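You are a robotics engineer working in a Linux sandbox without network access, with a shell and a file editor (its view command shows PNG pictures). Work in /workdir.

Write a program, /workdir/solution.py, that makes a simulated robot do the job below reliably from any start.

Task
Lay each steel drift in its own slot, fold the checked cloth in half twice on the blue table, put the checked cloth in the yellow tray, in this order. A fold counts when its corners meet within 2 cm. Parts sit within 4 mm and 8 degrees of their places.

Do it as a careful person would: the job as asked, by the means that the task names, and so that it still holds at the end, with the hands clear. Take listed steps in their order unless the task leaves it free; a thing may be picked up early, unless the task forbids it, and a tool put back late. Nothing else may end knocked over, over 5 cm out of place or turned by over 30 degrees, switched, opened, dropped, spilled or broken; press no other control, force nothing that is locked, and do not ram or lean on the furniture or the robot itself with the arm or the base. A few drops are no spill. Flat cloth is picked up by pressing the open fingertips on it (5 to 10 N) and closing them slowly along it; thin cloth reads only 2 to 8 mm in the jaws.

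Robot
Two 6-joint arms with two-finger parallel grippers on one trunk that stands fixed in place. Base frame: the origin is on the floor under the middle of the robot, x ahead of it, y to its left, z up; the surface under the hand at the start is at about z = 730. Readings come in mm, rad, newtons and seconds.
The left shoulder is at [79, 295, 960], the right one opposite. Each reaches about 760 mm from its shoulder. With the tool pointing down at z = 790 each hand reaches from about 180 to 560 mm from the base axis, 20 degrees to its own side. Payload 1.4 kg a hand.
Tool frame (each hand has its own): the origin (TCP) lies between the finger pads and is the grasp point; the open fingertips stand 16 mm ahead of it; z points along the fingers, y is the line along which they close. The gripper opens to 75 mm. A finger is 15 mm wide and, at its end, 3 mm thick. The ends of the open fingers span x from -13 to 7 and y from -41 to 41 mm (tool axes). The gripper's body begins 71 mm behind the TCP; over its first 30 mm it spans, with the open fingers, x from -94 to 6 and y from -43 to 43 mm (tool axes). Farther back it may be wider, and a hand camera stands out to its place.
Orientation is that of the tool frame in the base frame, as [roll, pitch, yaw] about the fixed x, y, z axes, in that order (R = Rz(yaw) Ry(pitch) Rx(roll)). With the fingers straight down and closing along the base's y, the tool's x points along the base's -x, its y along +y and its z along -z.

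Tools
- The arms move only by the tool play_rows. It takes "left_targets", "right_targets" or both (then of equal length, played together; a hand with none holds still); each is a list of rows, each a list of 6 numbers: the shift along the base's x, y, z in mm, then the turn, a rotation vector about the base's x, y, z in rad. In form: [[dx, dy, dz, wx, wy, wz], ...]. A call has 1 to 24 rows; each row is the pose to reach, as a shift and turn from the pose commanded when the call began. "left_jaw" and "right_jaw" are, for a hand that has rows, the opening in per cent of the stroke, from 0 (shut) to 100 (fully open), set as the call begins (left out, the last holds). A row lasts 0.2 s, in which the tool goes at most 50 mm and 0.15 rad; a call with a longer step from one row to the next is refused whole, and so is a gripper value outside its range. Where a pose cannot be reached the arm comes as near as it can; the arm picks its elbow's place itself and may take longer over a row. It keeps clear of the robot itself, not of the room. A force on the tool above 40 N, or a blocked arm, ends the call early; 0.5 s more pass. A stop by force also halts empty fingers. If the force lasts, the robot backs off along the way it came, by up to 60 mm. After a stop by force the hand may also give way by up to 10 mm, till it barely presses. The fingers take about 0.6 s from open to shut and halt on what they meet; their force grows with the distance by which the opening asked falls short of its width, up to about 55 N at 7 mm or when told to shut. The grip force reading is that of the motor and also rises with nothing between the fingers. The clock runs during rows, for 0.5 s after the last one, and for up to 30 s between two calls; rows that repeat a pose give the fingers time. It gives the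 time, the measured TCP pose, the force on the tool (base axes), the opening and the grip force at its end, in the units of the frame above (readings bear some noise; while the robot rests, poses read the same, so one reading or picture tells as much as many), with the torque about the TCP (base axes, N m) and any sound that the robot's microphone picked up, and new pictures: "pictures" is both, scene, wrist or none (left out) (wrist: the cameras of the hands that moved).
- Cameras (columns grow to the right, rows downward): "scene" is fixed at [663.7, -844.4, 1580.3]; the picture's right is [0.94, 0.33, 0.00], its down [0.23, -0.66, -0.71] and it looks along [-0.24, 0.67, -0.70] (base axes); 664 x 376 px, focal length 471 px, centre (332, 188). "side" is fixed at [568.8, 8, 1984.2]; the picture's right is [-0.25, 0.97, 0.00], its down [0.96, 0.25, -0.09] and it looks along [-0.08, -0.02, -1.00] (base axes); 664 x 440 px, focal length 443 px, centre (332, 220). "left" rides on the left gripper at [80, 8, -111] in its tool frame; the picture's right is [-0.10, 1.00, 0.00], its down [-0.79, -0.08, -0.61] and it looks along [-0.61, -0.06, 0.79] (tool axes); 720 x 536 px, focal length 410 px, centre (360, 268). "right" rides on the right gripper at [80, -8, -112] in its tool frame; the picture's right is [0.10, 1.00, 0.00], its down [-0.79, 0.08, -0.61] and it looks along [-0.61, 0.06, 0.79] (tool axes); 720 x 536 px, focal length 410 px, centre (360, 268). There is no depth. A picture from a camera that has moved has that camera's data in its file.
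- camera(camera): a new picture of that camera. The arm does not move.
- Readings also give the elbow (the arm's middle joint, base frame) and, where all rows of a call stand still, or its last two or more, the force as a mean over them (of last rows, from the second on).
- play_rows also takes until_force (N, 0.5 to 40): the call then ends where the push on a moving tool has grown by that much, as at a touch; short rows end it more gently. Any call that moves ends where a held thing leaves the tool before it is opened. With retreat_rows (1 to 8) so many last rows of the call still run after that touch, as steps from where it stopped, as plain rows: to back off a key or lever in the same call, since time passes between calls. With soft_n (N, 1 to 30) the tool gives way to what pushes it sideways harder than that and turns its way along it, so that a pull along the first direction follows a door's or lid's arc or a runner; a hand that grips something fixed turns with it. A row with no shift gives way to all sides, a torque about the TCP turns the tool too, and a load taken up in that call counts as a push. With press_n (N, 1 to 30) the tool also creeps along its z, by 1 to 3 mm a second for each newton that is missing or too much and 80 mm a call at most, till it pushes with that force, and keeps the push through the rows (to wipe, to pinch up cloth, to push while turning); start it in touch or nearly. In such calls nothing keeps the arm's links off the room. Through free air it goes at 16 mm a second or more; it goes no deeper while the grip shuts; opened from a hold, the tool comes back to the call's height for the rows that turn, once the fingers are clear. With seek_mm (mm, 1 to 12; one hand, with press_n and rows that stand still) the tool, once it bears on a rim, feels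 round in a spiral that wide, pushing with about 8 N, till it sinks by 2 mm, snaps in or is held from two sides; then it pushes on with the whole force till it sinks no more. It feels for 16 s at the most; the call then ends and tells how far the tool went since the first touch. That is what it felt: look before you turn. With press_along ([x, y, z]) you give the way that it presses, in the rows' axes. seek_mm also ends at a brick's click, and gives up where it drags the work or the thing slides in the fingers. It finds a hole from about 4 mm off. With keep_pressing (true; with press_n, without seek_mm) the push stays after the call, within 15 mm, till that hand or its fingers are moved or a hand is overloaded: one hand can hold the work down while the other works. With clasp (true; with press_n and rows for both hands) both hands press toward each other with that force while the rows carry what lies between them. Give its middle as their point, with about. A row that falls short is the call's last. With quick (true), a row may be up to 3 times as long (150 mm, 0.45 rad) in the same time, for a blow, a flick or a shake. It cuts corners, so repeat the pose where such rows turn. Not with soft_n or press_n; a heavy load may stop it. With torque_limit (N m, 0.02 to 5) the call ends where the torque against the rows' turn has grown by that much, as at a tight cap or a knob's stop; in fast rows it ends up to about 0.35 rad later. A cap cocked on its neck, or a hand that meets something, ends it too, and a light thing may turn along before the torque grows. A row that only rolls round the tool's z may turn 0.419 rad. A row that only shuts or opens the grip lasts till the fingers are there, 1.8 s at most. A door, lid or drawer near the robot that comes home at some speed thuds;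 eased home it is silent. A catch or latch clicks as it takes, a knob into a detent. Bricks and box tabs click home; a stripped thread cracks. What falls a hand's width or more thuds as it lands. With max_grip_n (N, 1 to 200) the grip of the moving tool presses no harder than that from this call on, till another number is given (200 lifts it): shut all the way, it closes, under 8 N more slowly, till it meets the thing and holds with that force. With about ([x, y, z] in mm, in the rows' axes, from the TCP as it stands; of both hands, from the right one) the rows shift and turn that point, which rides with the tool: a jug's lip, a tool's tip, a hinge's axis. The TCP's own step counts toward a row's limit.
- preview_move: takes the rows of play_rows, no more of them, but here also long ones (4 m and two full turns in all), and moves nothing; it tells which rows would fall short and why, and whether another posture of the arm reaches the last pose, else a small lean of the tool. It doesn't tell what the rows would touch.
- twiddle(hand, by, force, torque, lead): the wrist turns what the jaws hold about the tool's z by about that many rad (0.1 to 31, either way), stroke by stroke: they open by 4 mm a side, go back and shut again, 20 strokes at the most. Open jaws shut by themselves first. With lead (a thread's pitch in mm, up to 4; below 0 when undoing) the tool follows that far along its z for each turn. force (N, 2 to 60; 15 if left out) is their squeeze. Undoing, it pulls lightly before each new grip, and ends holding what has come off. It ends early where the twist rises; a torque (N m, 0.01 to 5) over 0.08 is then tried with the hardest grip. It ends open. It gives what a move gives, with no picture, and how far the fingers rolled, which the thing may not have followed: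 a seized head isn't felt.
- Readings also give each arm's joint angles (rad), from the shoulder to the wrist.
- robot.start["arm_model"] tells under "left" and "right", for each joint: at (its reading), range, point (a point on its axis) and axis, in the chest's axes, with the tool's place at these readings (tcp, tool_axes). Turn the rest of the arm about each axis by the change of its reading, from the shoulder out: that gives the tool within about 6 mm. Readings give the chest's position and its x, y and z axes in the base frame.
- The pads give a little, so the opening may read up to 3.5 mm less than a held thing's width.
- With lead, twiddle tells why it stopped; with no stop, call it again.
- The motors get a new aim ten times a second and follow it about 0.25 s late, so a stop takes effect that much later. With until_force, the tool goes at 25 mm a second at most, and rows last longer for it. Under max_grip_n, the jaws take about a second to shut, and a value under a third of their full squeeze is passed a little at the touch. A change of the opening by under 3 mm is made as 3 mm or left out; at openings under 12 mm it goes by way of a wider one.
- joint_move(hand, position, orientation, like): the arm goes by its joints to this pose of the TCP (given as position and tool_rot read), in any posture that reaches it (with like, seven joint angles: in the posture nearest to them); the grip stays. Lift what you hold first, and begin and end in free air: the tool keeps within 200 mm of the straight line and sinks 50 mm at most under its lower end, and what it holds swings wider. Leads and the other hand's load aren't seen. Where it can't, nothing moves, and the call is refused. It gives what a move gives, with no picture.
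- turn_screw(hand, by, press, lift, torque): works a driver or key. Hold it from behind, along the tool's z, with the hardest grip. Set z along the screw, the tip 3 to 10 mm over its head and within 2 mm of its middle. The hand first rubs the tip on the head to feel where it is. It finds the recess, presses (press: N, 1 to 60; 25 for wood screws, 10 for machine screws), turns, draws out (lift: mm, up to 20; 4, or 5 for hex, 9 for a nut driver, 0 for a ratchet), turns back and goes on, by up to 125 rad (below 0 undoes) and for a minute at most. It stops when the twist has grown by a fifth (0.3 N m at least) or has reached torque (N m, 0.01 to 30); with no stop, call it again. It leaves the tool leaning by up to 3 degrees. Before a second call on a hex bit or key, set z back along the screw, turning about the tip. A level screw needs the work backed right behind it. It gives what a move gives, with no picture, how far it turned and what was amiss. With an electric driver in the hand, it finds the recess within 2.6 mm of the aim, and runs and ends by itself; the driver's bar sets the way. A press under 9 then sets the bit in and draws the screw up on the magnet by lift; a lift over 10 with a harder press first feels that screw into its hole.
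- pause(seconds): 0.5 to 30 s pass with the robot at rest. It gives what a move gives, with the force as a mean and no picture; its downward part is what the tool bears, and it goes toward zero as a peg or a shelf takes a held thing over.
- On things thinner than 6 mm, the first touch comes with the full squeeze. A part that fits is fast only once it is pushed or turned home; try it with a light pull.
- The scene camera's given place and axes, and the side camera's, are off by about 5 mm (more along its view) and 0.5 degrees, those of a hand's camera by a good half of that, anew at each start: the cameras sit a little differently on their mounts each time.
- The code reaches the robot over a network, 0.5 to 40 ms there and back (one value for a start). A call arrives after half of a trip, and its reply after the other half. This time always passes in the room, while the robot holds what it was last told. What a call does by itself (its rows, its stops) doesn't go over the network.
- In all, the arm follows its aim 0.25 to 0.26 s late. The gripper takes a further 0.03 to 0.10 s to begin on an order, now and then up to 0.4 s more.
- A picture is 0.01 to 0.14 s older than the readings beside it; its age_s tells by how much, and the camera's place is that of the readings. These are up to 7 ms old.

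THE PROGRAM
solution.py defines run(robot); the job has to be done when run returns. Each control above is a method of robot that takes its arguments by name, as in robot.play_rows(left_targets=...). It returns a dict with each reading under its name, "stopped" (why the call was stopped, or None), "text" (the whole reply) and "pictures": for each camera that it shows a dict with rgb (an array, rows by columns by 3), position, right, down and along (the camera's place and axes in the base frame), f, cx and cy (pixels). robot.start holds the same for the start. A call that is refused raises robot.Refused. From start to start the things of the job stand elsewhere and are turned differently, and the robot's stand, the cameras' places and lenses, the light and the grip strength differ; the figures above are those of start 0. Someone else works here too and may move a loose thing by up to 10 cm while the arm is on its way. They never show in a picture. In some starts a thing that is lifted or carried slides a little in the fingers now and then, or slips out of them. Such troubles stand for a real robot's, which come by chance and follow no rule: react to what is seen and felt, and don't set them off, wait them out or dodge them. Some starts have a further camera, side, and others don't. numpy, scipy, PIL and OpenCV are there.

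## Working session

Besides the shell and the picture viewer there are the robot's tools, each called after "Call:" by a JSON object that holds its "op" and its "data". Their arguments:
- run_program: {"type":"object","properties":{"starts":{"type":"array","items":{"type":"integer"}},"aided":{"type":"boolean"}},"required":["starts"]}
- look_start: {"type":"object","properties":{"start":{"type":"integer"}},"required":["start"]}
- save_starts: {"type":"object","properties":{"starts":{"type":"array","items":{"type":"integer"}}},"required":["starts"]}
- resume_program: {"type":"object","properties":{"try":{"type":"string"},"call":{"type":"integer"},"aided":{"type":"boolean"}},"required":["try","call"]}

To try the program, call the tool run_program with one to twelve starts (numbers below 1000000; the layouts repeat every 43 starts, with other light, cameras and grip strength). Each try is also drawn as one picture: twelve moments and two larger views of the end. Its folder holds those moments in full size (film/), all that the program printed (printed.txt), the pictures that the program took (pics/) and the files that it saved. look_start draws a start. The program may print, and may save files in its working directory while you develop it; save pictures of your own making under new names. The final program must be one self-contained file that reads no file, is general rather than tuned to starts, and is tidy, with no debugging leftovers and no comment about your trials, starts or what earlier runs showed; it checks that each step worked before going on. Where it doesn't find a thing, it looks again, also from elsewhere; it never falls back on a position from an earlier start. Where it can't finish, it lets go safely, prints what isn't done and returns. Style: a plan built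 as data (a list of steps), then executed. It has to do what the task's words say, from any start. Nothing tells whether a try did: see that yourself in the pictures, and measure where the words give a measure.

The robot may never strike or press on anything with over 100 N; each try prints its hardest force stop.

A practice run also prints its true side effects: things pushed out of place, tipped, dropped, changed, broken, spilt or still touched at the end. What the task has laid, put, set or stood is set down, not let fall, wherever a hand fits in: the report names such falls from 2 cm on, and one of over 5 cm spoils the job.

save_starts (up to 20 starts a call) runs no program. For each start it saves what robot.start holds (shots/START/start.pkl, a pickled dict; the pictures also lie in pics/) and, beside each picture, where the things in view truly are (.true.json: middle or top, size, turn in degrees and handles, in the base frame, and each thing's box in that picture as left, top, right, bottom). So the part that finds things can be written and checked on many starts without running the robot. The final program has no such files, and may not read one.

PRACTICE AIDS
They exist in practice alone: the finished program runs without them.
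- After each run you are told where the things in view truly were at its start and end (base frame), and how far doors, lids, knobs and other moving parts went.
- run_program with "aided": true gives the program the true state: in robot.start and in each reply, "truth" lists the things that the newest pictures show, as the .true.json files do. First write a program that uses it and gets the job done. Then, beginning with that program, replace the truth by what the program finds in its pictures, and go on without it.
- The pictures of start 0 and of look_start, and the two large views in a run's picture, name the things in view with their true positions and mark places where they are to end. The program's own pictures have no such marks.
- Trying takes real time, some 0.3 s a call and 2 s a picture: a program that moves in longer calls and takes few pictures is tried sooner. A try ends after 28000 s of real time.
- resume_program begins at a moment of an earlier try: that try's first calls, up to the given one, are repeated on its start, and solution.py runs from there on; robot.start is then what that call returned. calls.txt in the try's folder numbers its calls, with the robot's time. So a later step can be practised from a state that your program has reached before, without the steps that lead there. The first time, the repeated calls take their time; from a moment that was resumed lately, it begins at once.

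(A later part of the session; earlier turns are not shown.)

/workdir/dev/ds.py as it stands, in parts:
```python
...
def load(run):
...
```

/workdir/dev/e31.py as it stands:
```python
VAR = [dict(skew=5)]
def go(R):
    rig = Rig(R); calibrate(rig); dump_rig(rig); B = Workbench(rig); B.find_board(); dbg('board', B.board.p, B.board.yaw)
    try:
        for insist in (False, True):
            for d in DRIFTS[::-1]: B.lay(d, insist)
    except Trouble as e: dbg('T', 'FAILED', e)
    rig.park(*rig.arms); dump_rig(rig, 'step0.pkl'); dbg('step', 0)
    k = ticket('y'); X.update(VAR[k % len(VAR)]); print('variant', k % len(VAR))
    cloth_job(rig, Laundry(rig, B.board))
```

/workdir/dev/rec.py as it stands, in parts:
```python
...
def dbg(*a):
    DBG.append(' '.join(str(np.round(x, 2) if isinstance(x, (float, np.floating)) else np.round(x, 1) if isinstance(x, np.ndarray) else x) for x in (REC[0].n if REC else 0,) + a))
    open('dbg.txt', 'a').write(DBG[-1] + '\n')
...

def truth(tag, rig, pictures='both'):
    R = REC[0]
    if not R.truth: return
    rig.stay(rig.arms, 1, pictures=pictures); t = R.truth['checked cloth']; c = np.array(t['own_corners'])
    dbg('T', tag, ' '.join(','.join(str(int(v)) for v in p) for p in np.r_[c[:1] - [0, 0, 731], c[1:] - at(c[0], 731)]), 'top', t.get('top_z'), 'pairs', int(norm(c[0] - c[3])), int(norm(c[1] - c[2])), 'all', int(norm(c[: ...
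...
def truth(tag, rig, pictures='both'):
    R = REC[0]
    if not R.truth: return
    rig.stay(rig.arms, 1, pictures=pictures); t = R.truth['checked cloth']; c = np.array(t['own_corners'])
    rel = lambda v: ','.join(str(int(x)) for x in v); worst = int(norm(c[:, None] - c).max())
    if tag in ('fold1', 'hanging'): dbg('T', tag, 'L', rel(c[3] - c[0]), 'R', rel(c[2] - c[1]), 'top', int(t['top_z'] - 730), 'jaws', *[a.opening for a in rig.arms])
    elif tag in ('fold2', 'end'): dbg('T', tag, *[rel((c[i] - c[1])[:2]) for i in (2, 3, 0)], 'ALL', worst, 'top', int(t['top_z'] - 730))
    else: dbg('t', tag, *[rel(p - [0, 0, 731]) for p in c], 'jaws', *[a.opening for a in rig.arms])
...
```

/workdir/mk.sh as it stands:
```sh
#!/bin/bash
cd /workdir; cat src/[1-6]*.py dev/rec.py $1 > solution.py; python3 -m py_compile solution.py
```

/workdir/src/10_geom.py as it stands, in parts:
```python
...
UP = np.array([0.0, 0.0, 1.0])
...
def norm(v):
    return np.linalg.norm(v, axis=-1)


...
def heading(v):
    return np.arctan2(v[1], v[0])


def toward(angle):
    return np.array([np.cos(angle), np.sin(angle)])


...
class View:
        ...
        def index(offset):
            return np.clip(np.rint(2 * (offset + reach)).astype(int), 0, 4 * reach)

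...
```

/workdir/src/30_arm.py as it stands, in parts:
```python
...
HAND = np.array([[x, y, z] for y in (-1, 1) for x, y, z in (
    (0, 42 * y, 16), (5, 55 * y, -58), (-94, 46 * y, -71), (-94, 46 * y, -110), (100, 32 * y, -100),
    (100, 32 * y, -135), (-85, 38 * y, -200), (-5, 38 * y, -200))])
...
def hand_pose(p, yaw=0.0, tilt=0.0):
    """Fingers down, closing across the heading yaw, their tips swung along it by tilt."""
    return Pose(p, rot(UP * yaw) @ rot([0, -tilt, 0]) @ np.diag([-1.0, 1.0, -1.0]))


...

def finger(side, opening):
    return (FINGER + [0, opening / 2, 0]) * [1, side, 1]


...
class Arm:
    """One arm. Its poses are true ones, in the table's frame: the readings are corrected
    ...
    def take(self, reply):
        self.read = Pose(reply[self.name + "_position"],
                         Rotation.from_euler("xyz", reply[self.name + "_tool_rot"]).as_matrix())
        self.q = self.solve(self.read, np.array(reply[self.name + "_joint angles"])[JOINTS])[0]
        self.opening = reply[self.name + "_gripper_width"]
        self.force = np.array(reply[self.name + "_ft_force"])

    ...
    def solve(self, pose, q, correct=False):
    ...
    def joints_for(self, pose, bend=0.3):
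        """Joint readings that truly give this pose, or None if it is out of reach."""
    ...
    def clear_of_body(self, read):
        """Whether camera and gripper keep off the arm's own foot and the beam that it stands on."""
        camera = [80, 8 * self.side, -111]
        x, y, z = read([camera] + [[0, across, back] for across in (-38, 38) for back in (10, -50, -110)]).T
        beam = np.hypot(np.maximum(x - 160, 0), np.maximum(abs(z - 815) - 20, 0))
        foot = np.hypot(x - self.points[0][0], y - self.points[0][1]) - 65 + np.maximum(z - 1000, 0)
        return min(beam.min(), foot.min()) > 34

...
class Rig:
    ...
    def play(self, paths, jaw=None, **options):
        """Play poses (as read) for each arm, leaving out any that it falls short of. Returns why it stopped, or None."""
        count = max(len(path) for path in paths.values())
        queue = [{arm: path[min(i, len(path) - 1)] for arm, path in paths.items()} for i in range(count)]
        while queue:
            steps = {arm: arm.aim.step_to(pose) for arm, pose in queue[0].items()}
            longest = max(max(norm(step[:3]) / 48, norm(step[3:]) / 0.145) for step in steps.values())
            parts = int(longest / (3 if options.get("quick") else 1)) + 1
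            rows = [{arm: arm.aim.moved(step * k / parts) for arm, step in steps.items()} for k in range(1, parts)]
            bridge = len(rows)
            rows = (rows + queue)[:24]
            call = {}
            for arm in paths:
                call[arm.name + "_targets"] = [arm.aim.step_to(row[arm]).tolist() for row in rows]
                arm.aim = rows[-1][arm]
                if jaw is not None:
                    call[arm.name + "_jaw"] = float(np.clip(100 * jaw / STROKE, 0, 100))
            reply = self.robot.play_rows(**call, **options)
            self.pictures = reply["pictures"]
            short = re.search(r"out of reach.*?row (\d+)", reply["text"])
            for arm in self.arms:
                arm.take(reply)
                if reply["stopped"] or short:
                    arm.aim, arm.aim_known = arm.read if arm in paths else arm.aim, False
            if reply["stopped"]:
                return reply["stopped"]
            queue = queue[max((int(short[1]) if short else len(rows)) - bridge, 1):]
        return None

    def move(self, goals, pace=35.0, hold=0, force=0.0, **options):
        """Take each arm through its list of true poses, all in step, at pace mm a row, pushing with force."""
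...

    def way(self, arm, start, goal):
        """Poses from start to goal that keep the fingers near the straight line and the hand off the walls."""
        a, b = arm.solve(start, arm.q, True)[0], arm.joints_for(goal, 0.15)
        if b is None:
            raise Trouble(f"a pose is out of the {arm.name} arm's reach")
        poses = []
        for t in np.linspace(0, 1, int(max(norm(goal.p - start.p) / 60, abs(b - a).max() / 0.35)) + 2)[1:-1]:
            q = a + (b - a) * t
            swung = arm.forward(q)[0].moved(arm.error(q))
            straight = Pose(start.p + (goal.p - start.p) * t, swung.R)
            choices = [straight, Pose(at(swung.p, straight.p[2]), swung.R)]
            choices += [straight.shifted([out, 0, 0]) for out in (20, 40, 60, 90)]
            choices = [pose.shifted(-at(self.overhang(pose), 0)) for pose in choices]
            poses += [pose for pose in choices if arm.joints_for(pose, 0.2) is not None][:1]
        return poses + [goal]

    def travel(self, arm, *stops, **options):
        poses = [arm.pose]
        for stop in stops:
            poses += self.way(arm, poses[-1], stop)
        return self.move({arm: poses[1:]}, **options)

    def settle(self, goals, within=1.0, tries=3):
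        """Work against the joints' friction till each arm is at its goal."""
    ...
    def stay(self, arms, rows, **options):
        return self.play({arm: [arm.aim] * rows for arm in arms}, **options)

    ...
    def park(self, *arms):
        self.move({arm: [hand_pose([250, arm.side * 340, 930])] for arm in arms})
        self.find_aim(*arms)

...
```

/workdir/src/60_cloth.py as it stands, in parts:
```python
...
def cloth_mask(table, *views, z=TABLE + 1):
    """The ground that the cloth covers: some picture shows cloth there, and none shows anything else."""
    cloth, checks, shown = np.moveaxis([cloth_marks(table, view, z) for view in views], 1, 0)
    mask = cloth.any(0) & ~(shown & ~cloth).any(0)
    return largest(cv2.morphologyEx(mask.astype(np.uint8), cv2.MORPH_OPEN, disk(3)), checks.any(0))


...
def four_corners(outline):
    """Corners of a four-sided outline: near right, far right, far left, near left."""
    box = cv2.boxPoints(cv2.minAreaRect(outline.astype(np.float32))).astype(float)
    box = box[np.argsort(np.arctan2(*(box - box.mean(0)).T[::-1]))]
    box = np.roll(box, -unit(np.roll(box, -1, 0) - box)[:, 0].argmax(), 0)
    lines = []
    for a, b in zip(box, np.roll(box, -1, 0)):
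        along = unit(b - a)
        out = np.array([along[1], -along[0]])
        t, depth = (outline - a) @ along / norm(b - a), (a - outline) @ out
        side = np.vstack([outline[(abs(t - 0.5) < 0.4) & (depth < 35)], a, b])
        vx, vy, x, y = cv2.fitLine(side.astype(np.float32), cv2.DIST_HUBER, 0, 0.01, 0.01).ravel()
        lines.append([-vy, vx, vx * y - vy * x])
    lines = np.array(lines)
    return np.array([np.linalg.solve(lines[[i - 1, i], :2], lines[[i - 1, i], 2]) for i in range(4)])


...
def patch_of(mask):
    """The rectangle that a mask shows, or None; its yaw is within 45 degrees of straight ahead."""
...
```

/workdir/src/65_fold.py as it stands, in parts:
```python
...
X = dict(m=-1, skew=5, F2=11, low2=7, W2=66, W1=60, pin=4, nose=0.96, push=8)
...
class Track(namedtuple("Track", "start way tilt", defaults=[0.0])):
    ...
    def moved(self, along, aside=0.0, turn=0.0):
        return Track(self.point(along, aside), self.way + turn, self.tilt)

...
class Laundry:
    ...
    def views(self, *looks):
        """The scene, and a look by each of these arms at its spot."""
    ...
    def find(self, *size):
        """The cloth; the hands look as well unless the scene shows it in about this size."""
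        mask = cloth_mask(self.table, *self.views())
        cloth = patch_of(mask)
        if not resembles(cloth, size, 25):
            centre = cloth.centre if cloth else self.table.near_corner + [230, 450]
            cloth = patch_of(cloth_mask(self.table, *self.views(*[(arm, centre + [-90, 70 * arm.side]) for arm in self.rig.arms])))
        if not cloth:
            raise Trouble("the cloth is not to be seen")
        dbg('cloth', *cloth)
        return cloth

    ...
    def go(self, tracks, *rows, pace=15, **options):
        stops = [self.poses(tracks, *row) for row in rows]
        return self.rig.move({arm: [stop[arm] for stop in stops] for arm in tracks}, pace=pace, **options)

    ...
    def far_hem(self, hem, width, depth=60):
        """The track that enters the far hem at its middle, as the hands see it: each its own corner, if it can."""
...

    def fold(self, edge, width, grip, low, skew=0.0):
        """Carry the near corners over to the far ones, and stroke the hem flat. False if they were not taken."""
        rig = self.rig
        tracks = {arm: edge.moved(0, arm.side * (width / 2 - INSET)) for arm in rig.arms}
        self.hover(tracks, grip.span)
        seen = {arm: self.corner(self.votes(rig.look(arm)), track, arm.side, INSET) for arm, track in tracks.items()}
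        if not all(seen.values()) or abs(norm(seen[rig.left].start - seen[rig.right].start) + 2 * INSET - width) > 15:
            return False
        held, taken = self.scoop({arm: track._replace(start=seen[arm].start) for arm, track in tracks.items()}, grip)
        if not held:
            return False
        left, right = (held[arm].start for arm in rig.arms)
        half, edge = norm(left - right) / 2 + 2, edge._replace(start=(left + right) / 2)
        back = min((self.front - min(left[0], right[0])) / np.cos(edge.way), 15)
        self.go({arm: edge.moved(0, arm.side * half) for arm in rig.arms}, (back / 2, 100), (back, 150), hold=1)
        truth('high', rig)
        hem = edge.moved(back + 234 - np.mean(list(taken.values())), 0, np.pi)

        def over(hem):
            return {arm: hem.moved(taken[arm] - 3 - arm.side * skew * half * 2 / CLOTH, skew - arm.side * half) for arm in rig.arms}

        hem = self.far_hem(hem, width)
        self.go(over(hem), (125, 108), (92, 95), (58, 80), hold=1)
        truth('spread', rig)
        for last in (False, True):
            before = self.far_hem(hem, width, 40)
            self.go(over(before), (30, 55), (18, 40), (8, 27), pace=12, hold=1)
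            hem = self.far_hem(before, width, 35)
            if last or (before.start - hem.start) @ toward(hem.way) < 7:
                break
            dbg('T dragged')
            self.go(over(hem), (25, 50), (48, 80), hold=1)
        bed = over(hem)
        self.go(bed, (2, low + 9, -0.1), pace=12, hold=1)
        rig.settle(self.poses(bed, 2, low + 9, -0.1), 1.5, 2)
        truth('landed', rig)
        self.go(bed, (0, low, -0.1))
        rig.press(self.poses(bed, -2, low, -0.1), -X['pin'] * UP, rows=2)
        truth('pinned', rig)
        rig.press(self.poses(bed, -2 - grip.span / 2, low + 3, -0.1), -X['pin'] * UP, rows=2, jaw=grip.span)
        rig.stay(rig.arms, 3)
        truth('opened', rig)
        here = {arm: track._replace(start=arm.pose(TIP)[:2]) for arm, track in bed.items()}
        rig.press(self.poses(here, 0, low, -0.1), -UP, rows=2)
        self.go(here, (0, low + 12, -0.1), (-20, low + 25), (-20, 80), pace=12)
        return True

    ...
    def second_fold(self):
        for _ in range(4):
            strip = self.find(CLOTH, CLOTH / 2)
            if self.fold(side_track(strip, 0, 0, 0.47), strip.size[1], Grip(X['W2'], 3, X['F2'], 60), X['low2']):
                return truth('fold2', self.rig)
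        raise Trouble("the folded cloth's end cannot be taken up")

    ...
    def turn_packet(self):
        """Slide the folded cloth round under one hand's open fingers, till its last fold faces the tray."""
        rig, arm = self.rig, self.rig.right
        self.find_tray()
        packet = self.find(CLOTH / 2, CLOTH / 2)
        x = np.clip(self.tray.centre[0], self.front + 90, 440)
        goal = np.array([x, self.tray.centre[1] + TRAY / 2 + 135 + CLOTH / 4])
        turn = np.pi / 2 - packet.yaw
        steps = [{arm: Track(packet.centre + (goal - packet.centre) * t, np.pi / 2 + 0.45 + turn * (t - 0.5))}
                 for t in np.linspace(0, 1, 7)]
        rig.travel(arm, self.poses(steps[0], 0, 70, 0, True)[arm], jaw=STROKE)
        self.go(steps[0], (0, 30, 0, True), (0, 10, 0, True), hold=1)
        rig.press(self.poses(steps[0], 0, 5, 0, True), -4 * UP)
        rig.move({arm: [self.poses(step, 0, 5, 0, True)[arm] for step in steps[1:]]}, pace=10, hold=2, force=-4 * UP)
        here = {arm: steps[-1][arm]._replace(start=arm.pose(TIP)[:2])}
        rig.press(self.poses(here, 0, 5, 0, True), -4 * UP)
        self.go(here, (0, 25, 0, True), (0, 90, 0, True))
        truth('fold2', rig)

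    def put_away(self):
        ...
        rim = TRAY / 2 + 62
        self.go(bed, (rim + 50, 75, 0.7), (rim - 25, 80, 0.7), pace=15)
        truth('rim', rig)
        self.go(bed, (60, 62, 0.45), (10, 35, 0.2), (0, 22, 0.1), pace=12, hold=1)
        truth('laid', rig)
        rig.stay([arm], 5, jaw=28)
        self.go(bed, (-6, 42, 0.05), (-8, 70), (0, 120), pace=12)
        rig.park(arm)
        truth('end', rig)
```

View /workdir/dev/m1.png

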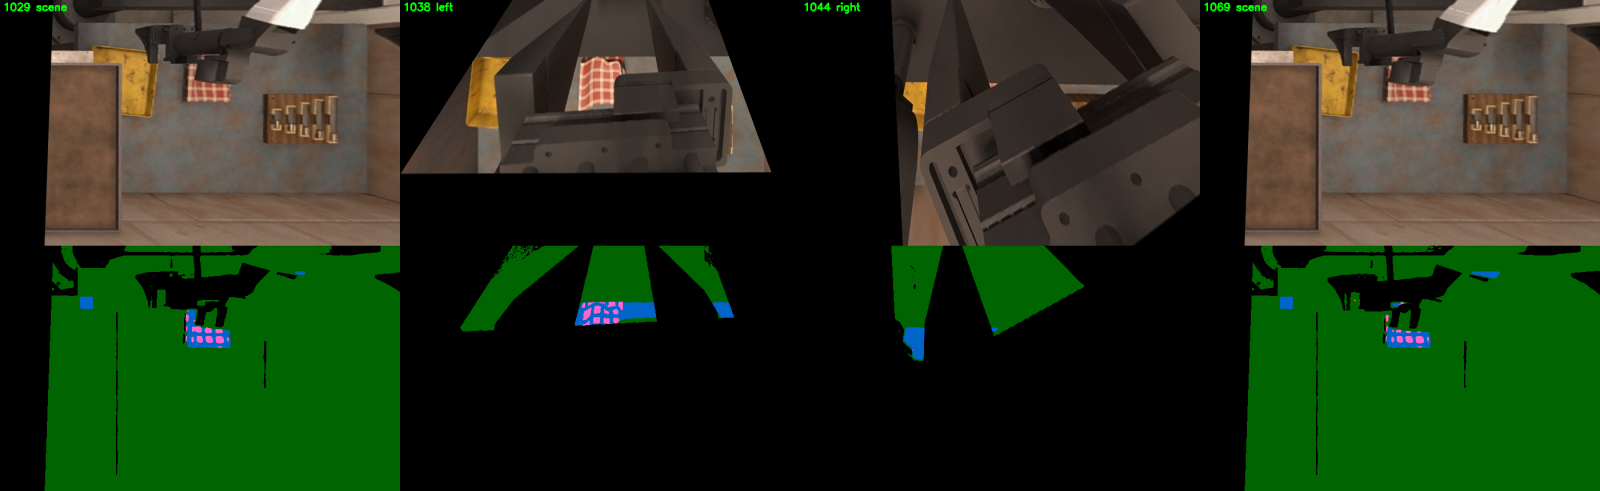

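```bash
cd /workdir; cat > dev/t73.py <<'E'
import sys,pickle,glob,numpy as np
exec(''.join(open(f).read() for f in sorted(glob.glob('src/[1-6]*.py')))+open('dev/rec.py').read())
P=np.array([pickle.load(open(f,'rb'))['pictures']['scene']['position'] for f in glob.glob('shots/*/start.pkl')]); print(len(P),P.min(0),P.max(0),np.percentile(P[:,0],[10,25,50]))
log=pickle.load(open('runs/100_start34/log.pkl','rb')); a=Arm('left',log[0][2]); last=None
def clear(read,a):
    x,y,z=read([[80,8*a.side,-111]]+[[0,c,b] for c in(-38,38) for b in(10,-50,-110)]).T
    return np.round(np.hypot(np.maximum(x-160,0),np.maximum(abs(z-815)-20,0)).min()),np.round((np.hypot(x-a.points[0][0],y-a.points[0][1])-65+np.maximum(z-1000,0)).min())
for i,(n,k,o) in enumerate(log[:900]):
    if n!='play_rows': continue
    a.take(o)
    if 'left_targets' not in k: continue
    goal=a.aim.moved(np.array(k['left_targets'][-1])); odd='out of reach' in o['text']; a.aim=a.read if odd or o['stopped'] else goal
    if 56<i<120 or 770<i<860:
        if last is None or norm(last-a.read.p)>12 or odd!=lo: print(i,len(k['left_targets']),'ODD' if odd else '   ',a.read.p.round(),'yaw',round(heading(-a.read.R[:,0]),2),'z',a.read.R[:,2].round(2),a.q.round(2),clear(a.read,a),'goal',goal.p.round(),round(heading(-goal.R[:,0]),2),clear(goal,a)); last=a.read.p
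        lo=odd
r=Arm('right',log[0][2]); print(r.limits)
for p,yaw in (([250,-340,930],0),([220,-300,930],1.3),([200,-270,930],1.4),([190,-240,930],1.5),([200,-380,930],-1.4)):
    h=hand_pose(p,yaw); print(p,yaw,r.joints_for(h),clear(h,r),h(HAND).max(0).round(),h(HAND).min(0).round())
E
python3 dev/t73.py | cut -c1-190; awk '/step 0/{exit} {print}' runs/100_start34/dbg.txt | cut -c1-130 | grep -v -E "aim|aside" | tail -12
```

```text
60 [   24.6 -1255.2  1401.4] [ 773.3 -587.5 1970. ] [415.75 474.3  599.55]
57 1     [222. 385. 836.] yaw -0.88 z [ 0.03  0.02 -1.  ] [-0.25 -0.15  2.57  0.69  1.58 -1.13] (np.float64(33.0), np.float64(76.0)) goal [222. 384. 837.] -0.89 (np.float64(33.0), np.float64
58 24     [245. 361. 800.] yaw 1.92 z [-0.08  0.18 -0.98] [-0.37 -0.01  2.6   0.55  1.77  1.55] (np.float64(49.0), np.float64(91.0)) goal [245. 361. 800.] 1.92 (np.float64(49.0), np.float64(
59 24 ODD [189. 337. 794.] yaw 0.53 z [-0.09  0.19 -0.98] [-0.15  0.02  2.66  0.53  1.77  0.38] (np.float64(9.0), np.float64(3.0)) goal [188. 357. 796.] -0.39 (np.float64(18.0), np.float64(3
92 24     [246. 356. 772.] yaw 2.04 z [-0.09  0.2  -0.98] [-0.33  0.1   2.66  0.41  1.79  1.71] (np.float64(56.0), np.float64(91.0)) goal [248. 358. 773.] 2.04 (np.float64(58.0), np.float64(
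93 3 ODD [246. 356. 772.] yaw 2.16 z [-0.09  0.2  -0.98] [-0.32  0.08  2.68  0.41  1.79  1.83] (np.float64(59.0), np.float64(93.0)) goal [248. 358. 773.] 2.28 (np.float64(63.0), np.float64(9
117 5     [268. 367. 766.] yaw 2.29 z [-0.03  0.23 -0.97] [-0.32  0.13  2.68  0.29  1.8   1.95] (np.float64(81.0), np.float64(118.0)) goal [282. 375. 760.] 2.33 (np.float64(94.0), np.float64
771 24 ODD [197. 340. 797.] yaw 0.49 z [-0.06  0.2  -0.98] [-0.15  0.01  2.65  0.51  1.78  0.35] (np.float64(18.0), np.float64(5.0)) goal [248. 355. 784.] -1.43 (np.float64(53.0), np.float64
791 24     [251. 354. 772.] yaw 1.47 z [-0.08  0.2  -0.98] [-0.3   0.19  2.56  0.41  1.79  1.18] (np.float64(57.0), np.float64(98.0)) goal [251. 357. 775.] 1.48 (np.float64(57.0), np.float64
795 4     [249. 356. 754.] yaw 2.18 z [-0.08  0.21 -0.97] [-0.31  0.17  2.7   0.28  1.8   1.87] (np.float64(62.0), np.float64(96.0)) goal [248. 357. 753.] 2.19 (np.float64(61.0), np.float64(
798 4     [249. 355. 793.] yaw 2.18 z [-0.07  0.21 -0.98] [-0.31 -0.02  2.66  0.51  1.79  1.87] (np.float64(59.0), np.float64(96.0)) goal [256. 357. 798.] 2.19 (np.float64(65.0), np.float64(
799 20     [319. 362. 794.] yaw 1.67 z [ 0.06  0.17 -0.98] [-0.31  0.2   2.41  0.43  1.71  1.35] (np.float64(119.0), np.float64(154.0)) goal [534. 387. 800.] 0.02 (np.float64(258.0), np.floa
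802 2     [320. 361. 809.] yaw 1.67 z [ 0.05  0.16 -0.98] [-0.3   0.16  2.38  0.51  1.71  1.35] (np.float64(121.0), np.float64(154.0)) goal [322. 363. 813.] 1.67 (np.float64(124.0), np.float
803 15     [342. 425. 946.] yaw 0.03 z [ 0.13  0.02 -0.99] [-0.38  0.18  1.75  1.08  1.54 -0.35] (np.float64(209.0), np.float64(209.0)) goal [343. 426. 946.] 0.03 (np.float64(210.0), np.floa
807 6     [200. 437. 952.] yaw 0.02 z [ 0.13  0.04 -0.99] [-0.69 -0.28  2.16  1.13  1.52 -0.66] (np.float64(114.0), np.float64(101.0)) goal [198. 437. 952.] 0.03 (np.float64(113.0), np.float
809 6     [201. 267. 950.] yaw 0.03 z [ 0.15 -0.02 -0.99] [ 0.18 -0.47  2.29  1.18  1.58  0.21] (np.float64(112.0), np.float64(35.0)) goal [202. 267. 950.] 0.03 (np.float64(112.0), np.float6
811 6     [342. 258. 947.] yaw 0.03 z [ 0.15 -0.01 -0.99] [0.13 0.08 1.85 1.06 1.58 0.16] (np.float64(209.0), np.float64(170.0)) goal [347. 258. 947.] 0.03 (np.float64(213.0), np.float64(174
813 10     [310. 408. 830.] yaw -1.22 z [ 0.05 -0.08 -1.  ] [-0.31  0.16  2.27  0.68  1.48 -1.52] (np.float64(115.0), np.float64(168.0)) goal [308. 409. 828.] -1.22 (np.float64(113.0), np.fl
815 24     [326. 375. 801.] yaw 1.29 z [-0.01  0.17 -0.98] [-0.31  0.31  2.22  0.57  1.74  0.99] (np.float64(130.0), np.float64(174.0)) goal [326. 376. 803.] 1.3 (np.float64(130.0), np.float
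816 24     [275. 355. 789.] yaw 0.37 z [-0.03  0.22 -0.98] [-0.13  0.28  2.37  0.5   1.79  0.24] (np.float64(72.0), np.float64(75.0)) goal [273. 354. 788.] 0.36 (np.float64(71.0), np.float64
817 24     [324. 366. 784.] yaw -1.21 z [-0.03  0.2  -0.98] [ 0.03  0.4   2.27  0.51  1.77 -1.18] (np.float64(130.0), np.float64(169.0)) goal [324. 367. 782.] -1.2 (np.float64(131.0), np.flo
820 3     [328. 368. 755.] yaw 1.93 z [-0.04  0.23 -0.97] [-0.27  0.38  2.37  0.36  1.8   1.66] (np.float64(134.0), np.float64(173.0)) goal [326. 368. 753.] 1.94 (np.float64(132.0), np.float
823 4     [329. 368. 794.] yaw 1.94 z [-0.03  0.23 -0.97] [-0.26  0.25  2.34  0.52  1.8   1.67] (np.float64(134.0), np.float64(173.0)) goal [336. 369. 800.] 1.95 (np.float64(140.0), np.float
824 20     [528. 388. 800.] yaw 0.02 z [ 0.39  0.   -0.92] [-0.2   0.74  1.55  0.45  1.5  -0.16] (np.float64(253.0), np.float64(298.0)) goal [535. 387. 803.] 0.01 (np.float64(259.0), np.floa
826 9     [522. 390. 776.] yaw 0.02 z [ 0.39  0.   -0.92] [-0.2   0.77  1.59  0.38  1.49 -0.17] (np.float64(245.0), np.float64(293.0)) goal [525. 390. 776.] 0.02 (np.float64(247.0), np.float
832 4     [514. 389. 808.] yaw 0.02 z [ 0.39  0.   -0.92] [-0.2   0.69  1.61  0.45  1.49 -0.17] (np.float64(241.0), np.float64(285.0)) goal [520. 391. 817.] 0.02 (np.float64(246.0), np.float
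833 3     [497. 387. 847.] yaw 0.02 z [ 0.14  0.01 -0.99] [-0.19  0.79  1.24  0.97  1.55 -0.16] (np.float64(266.0), np.float64(288.0)) goal [498. 387. 845.] 0.03 (np.float64(267.0), np.float
835 2     [495. 337. 843.] yaw 0.02 z [ 0.13 -0.   -0.99] [-0.09  0.77  1.29  0.95  1.56 -0.06] (np.float64(263.0), np.float64(278.0)) goal [499. 338. 851.] 0.03 (np.float64(268.0), np.float
837 2     [500. 289. 850.] yaw 0.03 z [ 0.16  0.   -0.99] [0.02 0.75 1.3  0.93 1.58 0.05] (np.float64(267.0), np.float64(277.0)) goal [504. 290. 856.] 0.03 (np.float64(272.0), np.float64(280
839 2     [501. 238. 853.] yaw 0.03 z [ 0.16 -0.01 -0.99] [0.13 0.76 1.26 0.96 1.58 0.15] (np.float64(270.0), np.float64(283.0)) goal [501. 239. 848.] 0.03 (np.float64(268.0), np.float64(284
841 10     [247. 348. 934.] yaw 0.03 z [ 0.05  0.01 -1.  ] [-0.21 -0.17  2.15  1.11  1.57 -0.18] (np.float64(125.0), np.float64(91.0)) goal [243. 348. 935.] 0.03 (np.float64(122.0), np.float
853 10     [270.  91. 949.] yaw 0.04 z [ 0.13 -0.04 -0.99] [0.71 0.1  1.83 1.09 1.63 0.75] (np.float64(150.0), np.float64(198.0)) goal [271.  89. 948.] 0.04 (np.float64(151.0), np.float64(20
855 9     [245. 349. 936.] yaw 0.03 z [ 0.05  0.02 -1.  ] [-0.21 -0.18  2.16  1.11  1.58 -0.18] (np.float64(124.0), np.float64(89.0)) goal [243. 348. 935.] 0.03 (np.float64(122.0), np.float6
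[[-2.58 -1.54  0.03 -1.54  0.03 -2.06]
 [ 3.02  2.06  3.05  1.54  3.11  2.06]]
[250, -340, 930] 0 [-0.17 -0.11  2.13  1.12  1.57 -0.17] (np.float64(124.0), np.float64(96.0)) [ 344. -285. 1130.] [ 150. -395.  914.]
[220, -300, 930] 1.3 [ 0.24 -0.36  2.32  1.18  1.57 -1.06] (np.float64(88.0), np.float64(59.0)) [ 289. -197. 1130.] [ 162. -405.  914.]
[200, -270, 930] 1.4 [ 0.46 -0.41  2.35  1.2   1.57 -0.94] (np.float64(85.0), np.float64(44.0)) [ 261. -170. 1130.] [ 145. -374.  914.]
[190, -240, 930] 1.5 [ 0.66 -0.39  2.34  1.2   1.57 -0.84] (np.float64(85.0), np.float64(46.0)) [ 245. -143. 1130.] [ 135. -342.  914.]
[200, -380, 930] -1.4 [-0.7  -0.29  2.27  1.16  1.57  0.7 ] (np.float64(85.0), np.float64(69.0)) [ 261. -276. 1130.] [ 145. -480.  914.]
757 hover medium ('medium', np.float32(0.58), np.float64(1.5))
759 odd REACH
798 picked True 17.0
799 odd stopped in row 5 (left hand): the held thing left the tool; the commanded pose is now the measured one
812 survey 0 [('medium', np.float64(1.1))]
814 hover medium ('medium', np.float32(0.57), np.float64(1.4))
823 picked True 17.0
825 ins medium 0.64 True [ 3.4  0.  -2.2  0.8 -0.2  0.1]
834 seated medium 0.75 0.75 [-0.8  0.5 -0. ]
836 seated short 0.72 0.72 [-1.4  0.2  0. ]
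838 seated stubby 0.71 0.71 [-1.5 -0.3  0. ]
840 seated tiny 0.65 0.66 [-1.5 -0.2  0. ]
```

```bash
cd /workdir; python3 - <<'E'
p='src/30_arm.py'; s=open(p).read()
s=s.replace('''    def way(self, arm, start, goal):
        """Poses from start to goal that keep the fingers near the straight line and the hand off the walls."""
        a, b = arm.solve(start, arm.q, True)[0], arm.joints_for(goal, 0.15)
''','''    def way(self, arm, start, a, goal):
        """Poses from start (joints a) to goal that keep the fingers near the straight line and the hand off the walls."""
        b = arm.joints_for(goal, 0.15)
''')
s=s.replace('''        return poses + [goal]

    def travel(self, arm, *stops, **options):
        poses = [arm.pose]
        for stop in stops:
            poses += self.way(arm, poses[-1], stop)
''','''        return poses + [goal], b

    def travel(self, arm, *stops, **options):
        poses, q = [arm.pose], arm.q
        for stop in stops:
            leg, q = self.way(arm, poses[-1], q, stop)
            poses += leg
''')
s=s.replace("        while queue:\n","        skip = 1\n        while queue:\n")
s=s.replace("            queue = queue[max((int(short[1]) if short else len(rows)) - bridge, 1):]\n","            queue = queue[max((int(short[1]) if short else len(rows)) - bridge, skip):]\n            skip = 2 * skip if short else 1\n")
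s=s.replace("x, y, z = read([camera] + [[0, across, back] for across in (-38, 38) for back in (10, -50, -110)]).T","x, y, z = read([camera] + [[ahead, across, back] for across in (-38, 38)\n                                   for ahead, back in ((0, 10), (0, -50), (0, -110), (-66, -66))]).T")
s=s.replace("self.move({arm: [hand_pose([250, arm.side * 340, 930])] for arm in arms})","self.move({arm: [PARKED[arm.name]] for arm in arms})")
s=s.replace('''def finger(side, opening):''','''PARKED = {"left": hand_pose([250, 340, 930]), "right": hand_pose([205, -275, 930], 1.35)}


def finger(side, opening):''')
open(p,'w').write(s)

p='src/60_cloth.py'; s=open(p).read()
s=s.replace("    return np.array([np.linalg.solve(lines[[i - 1, i], :2], lines[[i - 1, i], 2]) for i in range(4)])\n","    corners = np.array([np.linalg.lstsq(lines[[i - 1, i], :2], lines[[i - 1, i], 2], rcond=None)[0] for i in range(4)])\n    return corners if norm(corners - box).max() < 50 else box\n")
open(p,'w').write(s)

p='src/65_fold.py'; s=open(p).read()
s=s.replace("""            cloth = patch_of(cloth_mask(self.table, *self.views(*[(arm, centre + [-90, 70 * arm.side]) for arm in self.rig.arms])))
""","""            looks = [(arm, [max(centre[0] - 90, 330), centre[1] + 70 * arm.side]) for arm in self.rig.arms]
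            cloth = patch_of(cloth_mask(self.table, *self.views(*looks)))
""")
a=s.index("        for last in (False, True):"); b=s.index("        self.go(bed, (0, low, -0.1))")
s=s[:a]+'''        for pull in (0, 5, 9):
            hem = self.far_hem(hem, width, 40)
            bed = over(hem)
            self.go(bed, (28 - pull, 55), (15 - pull, 40), (6 - pull, 27), (1, low + 9, -0.1), pace=12, hold=1)
            rig.settle(self.poses(bed, 1, low + 9, -0.1), 1.5, 2)
            truth('landed', rig, 'wrist')
            before, hem = hem, self.far_hem(hem, width, 35)
            if pull == 9 or (before.start - hem.start) @ toward(hem.way) < 7:
                break
            dbg('T dragged', (before.start - hem.start) @ toward(hem.way))
            self.go(bed, (10, 40))
            self.go(over(hem), (28, 55), (50, 80), hold=1)
'''+s[b:]
s=s.replace("""        self.go(here, (0, low + 12, -0.1), (-20, low + 25), (-20, 80), pace=12)
        return True""","""        rows = [(0, low + 12, -0.1)]
        for ahead in pats:
            rows += [(2 - ahead, low + 14, -0.1)] + [(-ahead, low - 2, -0.1)] * 3 + [(-ahead, low + 14, -0.1)]
        self.go(here, *rows, (rows[-1][0] - 20, low + 25), (rows[-1][0] - 20, 80), pace=12)
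        return True""")
s=s.replace("def fold(self, edge, width, grip, low, skew=0.0):","def fold(self, edge, width, grip, low, skew=0.0, pats=()):")
s=s.replace("X['low2']):\n                return truth('fold2', self.rig)","X['low2'], 0, X['pats']):\n                return truth('fold2', self.rig, 'wrist')")
s=s.replace("m=-1, ","m=-1, pats=(20, 36), twist=2.5, ")
s=s.replace("0, 5, 0, True), -4 * UP)","0, 5, 0, True), -X['twist'] * UP)").replace("hold=2, force=-4 * UP)","hold=2, force=-X['twist'] * UP)")
s=s.replace("back = min((self.front - min(left[0], right[0]))","back = min((max(self.front - 30, 290) - min(left[0], right[0]))")
s=s.replace("truth('end', rig)","truth('end', rig, 'scene')")
open(p,'w').write(s)

p='dev/rec.py'; s=open(p).read()
i=s.rindex("def truth(tag, rig, pictures='both'):")
s=s[:i]+s[i:].replace("pictures='both'","pictures=None",1).replace("    rig.stay(rig.arms, 1, pictures=pictures); t =","    if pictures and tag != 'landed': rig.stay(rig.arms, 1, pictures=pictures)\n    t =",1)
open(p,'w').write(s)
E
./mk.sh dev/e31.py; cat > dev/t74.py <<'E'
import sys,pickle,glob,numpy as np
exec(''.join(open(f).read() for f in sorted(glob.glob('src/[1-6]*.py')))+open('dev/rec.py').read())
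log=pickle.load(open('runs/100_start34/log.pkl','rb')); a=Arm('left',log[0][2])
for i in (58,92,93,117,309,795,798):
    a.take(log[i][2]); x,y,z=a.read([[-66,c,-66] for c in (-38,38)]).T
    print(i,a.clear_of_body(a.read),np.hypot(np.maximum(x-160,0),np.maximum(abs(z-815)-20,0)).round(), [ (t.get('name'),t.get('centre')) for t in log[i][2]['truth'] if 'cloth' in t['name']])
log=pickle.load(open('runs/100_start23/log.pkl','rb'))
for i in range(226,242): print(i,list(log[i][2].get('pictures',{})),[t['own_corners'][1] for t in log[i][2].get('truth') or [] if 'cloth' in t['name']],end='; ')
E
python3 dev/t74.py
```

```text
58 True [112.  53.] [('checked cloth', [426.0, 27.0, 731.0])]
92 False [98. 33.] [('checked cloth', [426.0, 27.0, 731.0])]
93 False [90. 29.] [('checked cloth', [426.0, 27.0, 731.0])]
117 True [97. 39.] [('checked cloth', [426.0, 27.0, 731.0])]
309 False [90. 27.] [('checked cloth', [426.0, 27.0, 731.0])]
795 False [89. 26.] [('checked cloth', [426.0, 27.0, 731.0])]
798 True [96. 42.] [('checked cloth', [426.0, 27.0, 731.0])]
226 [] [[457.0, -154.0, 763.0]]; 227 ['right', 'left'] [[457.0, -154.0, 763.0]]; 228 [] [[462.0, -150.0, 752.0]]; 229 [] [[462.0, -149.0, 752.0]]; 230 [] [[462.0, -149.0, 752.0]]; 231 ['scene', 'right', 'left'] [[462.0, -149.0, 752.0]]; 232 [] [[467.0, -147.0, 746.0]]; 233 [] [[466.0, -148.0, 742.0]]; 234 ['scene', 'right', 'left'] [[466.0, -148.0, 742.0]]; 235 [] [[494.0, -140.0, 747.0]]; 236 [] [[494.0, -140.0, 747.0]]; 237 ['scene', 'right', 'left'] [[494.0, -140.0, 747.0]]; 238 [] [[493.0, -140.0, 747.0]]; 239 [] [[494.0, -140.0, 747.0]]; 240 ['scene', 'right', 'left'] [[494.0, -140.0, 747.0]]; 241 [] [[494.0, -140.0, 747.0]]; 
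```

```bash
cd /workdir; ls; wc -l src/*.py solution.py; cat dev/e31.py; cat dev/rec.py; cat mk.sh
```

```text
__pycache__
dev
mk.sh
pics
runs
shots
solution.py
src
start0
   230 src/10_geom.py
   124 src/20_table.py
   368 src/30_arm.py
    37 src/40_survey.py
   180 src/50_board.py
   311 src/55_drifts.py
   112 src/60_cloth.py
   334 src/65_fold.py
  1824 solution.py
  3520 total
VAR = [dict(skew=5)]
def go(R):
    rig = Rig(R); calibrate(rig); dump_rig(rig); B = Workbench(rig); B.find_board(); dbg('board', B.board.p, B.board.yaw)
    try:
        for insist in (False, True):
            for d in DRIFTS[::-1]: B.lay(d, insist)
    except Trouble as e: dbg('T', 'FAILED', e)
    rig.park(*rig.arms); dump_rig(rig, 'step0.pkl'); dbg('step', 0)
    k = ticket('y'); X.update(VAR[k % len(VAR)]); print('variant', k % len(VAR))
    cloth_job(rig, Laundry(rig, B.board))


import pickle, time
np.set_printoptions(suppress=True, precision=2, linewidth=200)
class Rec:
    def __init__(s, robot):
        s.r = robot; s.start = robot.start; s.Refused = robot.Refused; s.log = [('start', {}, robot.start)]; s.truth = {}; s.note(robot.start)
    def note(s, o):
        for t in o.get('truth') or []: s.truth[t['name']] = t
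        s.last = o
    def __getattr__(s, name):
        def f(**k):
            o = getattr(s.r, name)(**k); s.log.append((name, k, o)); s.note(o)
            odd = o.get('stopped') or ('REACH' if 'out of reach' in o['text'] and 'out of reach' not in s.log[-2][2]['text'] else None)
            if odd:
                dbg('odd', odd[:110]); s.odd = vars(s).get('odd', 0) + 1
                if s.odd < 4: print(' ', len(s.log) - 1, odd.replace('stopped in row', '')[:62])
            return o
        return f
    def save(s): pickle.dump(s.log, open('log.pkl', 'wb'))
    @property
    def n(s): return len(s.log) - 1
DEG = np.array([1, 1, 1, 57.3, 57.3, 57.3])
import os
def dump_rig(rig, name='rig.pkl'):
    def enc(o):
        if isinstance(o, Pose): return ('Pose', o.p, o.R)
        if isinstance(o, (list, tuple)): return [enc(x) for x in o]
        return o
    pickle.dump([{k: enc(v) for k, v in vars(o).items()} for o in rig.arms + [rig.table]], open(name, 'wb'))
def load_rig(R, path):
    def dec(o):
        if isinstance(o, tuple): return Pose(*o[1:])
        if isinstance(o, list): return [dec(x) for x in o]
        return o
    objs = [object.__new__(c) for c in (Arm, Arm, Table)]
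    for o, d in zip(objs, pickle.load(open(path, 'rb'))): vars(o).update({k: dec(v) for k, v in d.items()})
    for o in objs[:2]: o.aim_known = getattr(o, 'aim_known', True)
    rig = object.__new__(Rig); rig.robot = R; rig.left, rig.right = rig.arms = objs[:2]; rig.table = objs[2]; rig.pictures = {}
    return rig
def ticket(name):
    for i in range(1000):
        try: os.mkdir(f'/workdir/dev/tickets/{name}_{i}'); return i
        except FileExistsError: pass
def run(robot):
    R = Rec(robot)
    try: go(R)
    finally: R.save()
DBG = []
def dbg(*a):
    DBG.append(' '.join(str(np.round(x, 2) if isinstance(x, (float, np.floating)) else np.round(x, 1) if isinstance(x, np.ndarray) else x) for x in (REC[0].n if REC else 0,) + a))
    open('dbg.txt', 'a').write(DBG[-1] + '\n')
REC = []
def run(robot):
    R = Rec(robot); REC.append(R)
    try: go(R)
    finally: R.save()

def truth(tag, rig, pictures='both'):
    R = REC[0]
    if not R.truth: return
    rig.stay(rig.arms, 1, pictures=pictures); t = R.truth['checked cloth']; c = np.array(t['own_corners'])
    dbg('T', tag, ' '.join(','.join(str(int(v)) for v in p) for p in np.r_[c[:1] - [0, 0, 731], c[1:] - at(c[0], 731)]), 'top', t.get('top_z'), 'pairs', int(norm(c[0] - c[3])), int(norm(c[1] - c[2])), 'all', int(norm(c[:, None] - c).max()), 'jaws', *[a.opening for a in rig.arms])
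def resume(R, run, name):
    rig = load_rig(R, f'/workdir/runs/{run}/{name}.pkl'); l = [l for l in open(f'/workdir/runs/{run}/dbg.txt') if ' board ' in l][0]
    v = np.array(re.findall(r'[-\d.]+', l.split('board')[1]), float); R.truth.setdefault('x', 0)
    open('dbg.txt', 'a').write(l); return rig, Laundry(rig, flat_pose(v[:3], v[3]))
def corners(rig, N, t):
    rig.stay(rig.arms, 1, pictures='scene'); c = np.array(REC[0].truth['checked cloth']['own_corners']) - at(N, 731)
    return (c @ rot(UP * t)).round().astype(int)
def catch_up(rig, run, first, last):
    log = pickle.load(open(f'/workdir/runs/{run}/log.pkl', 'rb'))
    for n, k, o in log[first + 1:last + 1]:
        if n != 'play_rows': continue
        for a in rig.arms:
            a.take(o)
            if a.name + '_targets' in k: a.aim = a.read if o['stopped'] or 'out of reach' in o['text'] else a.aim.moved(np.array(k[a.name + '_targets'][-1]))

def which(R, pattern):
    import glob
    for d in sorted(glob.glob(f'/workdir/runs/{pattern}')):
        log = pickle.load(open(d + '/log.pkl', 'rb'))
        if any(abs(o.get('time_s', -9) - R.start['time_s']) < .3 and norm(np.subtract(o.get('right_position', 0), R.start['right_position'])) < .6 for _, _, o in log): return d.split('/')[-1]

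def truth(tag, rig, pictures='both'):
    R = REC[0]
    if not R.truth: return
    rig.stay(rig.arms, 1, pictures=pictures); t = R.truth['checked cloth']; c = np.array(t['own_corners'])
    rel = lambda v: ','.join(str(int(x)) for x in v); worst = int(norm(c[:, None] - c).max())
    if tag in ('fold1', 'hanging'): dbg('T', tag, 'L', rel(c[3] - c[0]), 'R', rel(c[2] - c[1]), 'top', int(t['top_z'] - 730), 'jaws', *[a.opening for a in rig.arms])
    elif tag in ('fold2', 'end'): dbg('T', tag, *[rel((c[i] - c[1])[:2]) for i in (2, 3, 0)], 'ALL', worst, 'top', int(t['top_z'] - 730))
    else: dbg('t', tag, *[rel(p - [0, 0, 731]) for p in c], 'jaws', *[a.opening for a in rig.arms])
def cloth_job(rig, C, first=0, last=3):
    import traceback
    try:
        for i, (step, tag) in list(enumerate(((C.first_fold, 'fold1'), (C.second_fold, 'fold2'), (C.put_away, 'end'))))[first:last]:
            step(); rig.park(*rig.arms); truth(tag, rig); dump_rig(rig, f'rig{i + 3}.pkl')
    except Exception as e: dbg('T', 'FAILED', repr(e)); open('dbg.txt', 'a').write(traceback.format_exc())
    print(*[l for l in DBG if ' T ' in l], sep='\n')

def truth(tag, rig, pictures=None):
    R = REC[0]
    if not R.truth: return
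    if pictures and tag != 'landed': rig.stay(rig.arms, 1, pictures=pictures)
    t = R.truth['checked cloth']; c = np.array(t['own_corners'])
    rel = lambda v: ','.join(str(int(x)) for x in v); worst = int(norm(c[:, None] - c).max())

    if tag == 'fold1': dbg('T', tag, 'L', rel(c[0] - c[3]), 'R', rel(c[1] - c[2]), 'top', int(t['top_z'] - 730))
    elif tag in ('fold2', 'end'): dbg('T', tag, *[rel(c[i] - c[3]) for i in (0, 1, 2)], 'XY', int(norm((c[:, None] - c)[..., :2]).max()), 'ALL', worst, 'top', int(t['top_z'] - 730))
    else: dbg('t', tag, *[rel(p - [0, 0, 731]) for p in c], 'jaws', *[a.opening for a in rig.arms])

def cloth_job(rig, C, first=0, last=6):
    import traceback
    try:
        for i, step in list(enumerate((C.square_up, C.first_fold, C.turn_strip, C.second_fold, C.turn_packet, C.put_away)))[first:last]:
            step(); rig.park(*rig.arms); dump_rig(rig, f'step{i + 1}.pkl'); dbg('step', i + 1, 'tray', *(C.tray or ()))
    except Exception as e: dbg('T', 'FAILED', repr(e)); open('dbg.txt', 'a').write(traceback.format_exc())
    print(*[l.replace(' T ', ' ') for l in DBG if ' T ' in l], sep=' | ')
#!/bin/bash
cd /workdir; cat src/[1-6]*.py dev/rec.py $1 > solution.py; python3 -m py_compile solution.py
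```

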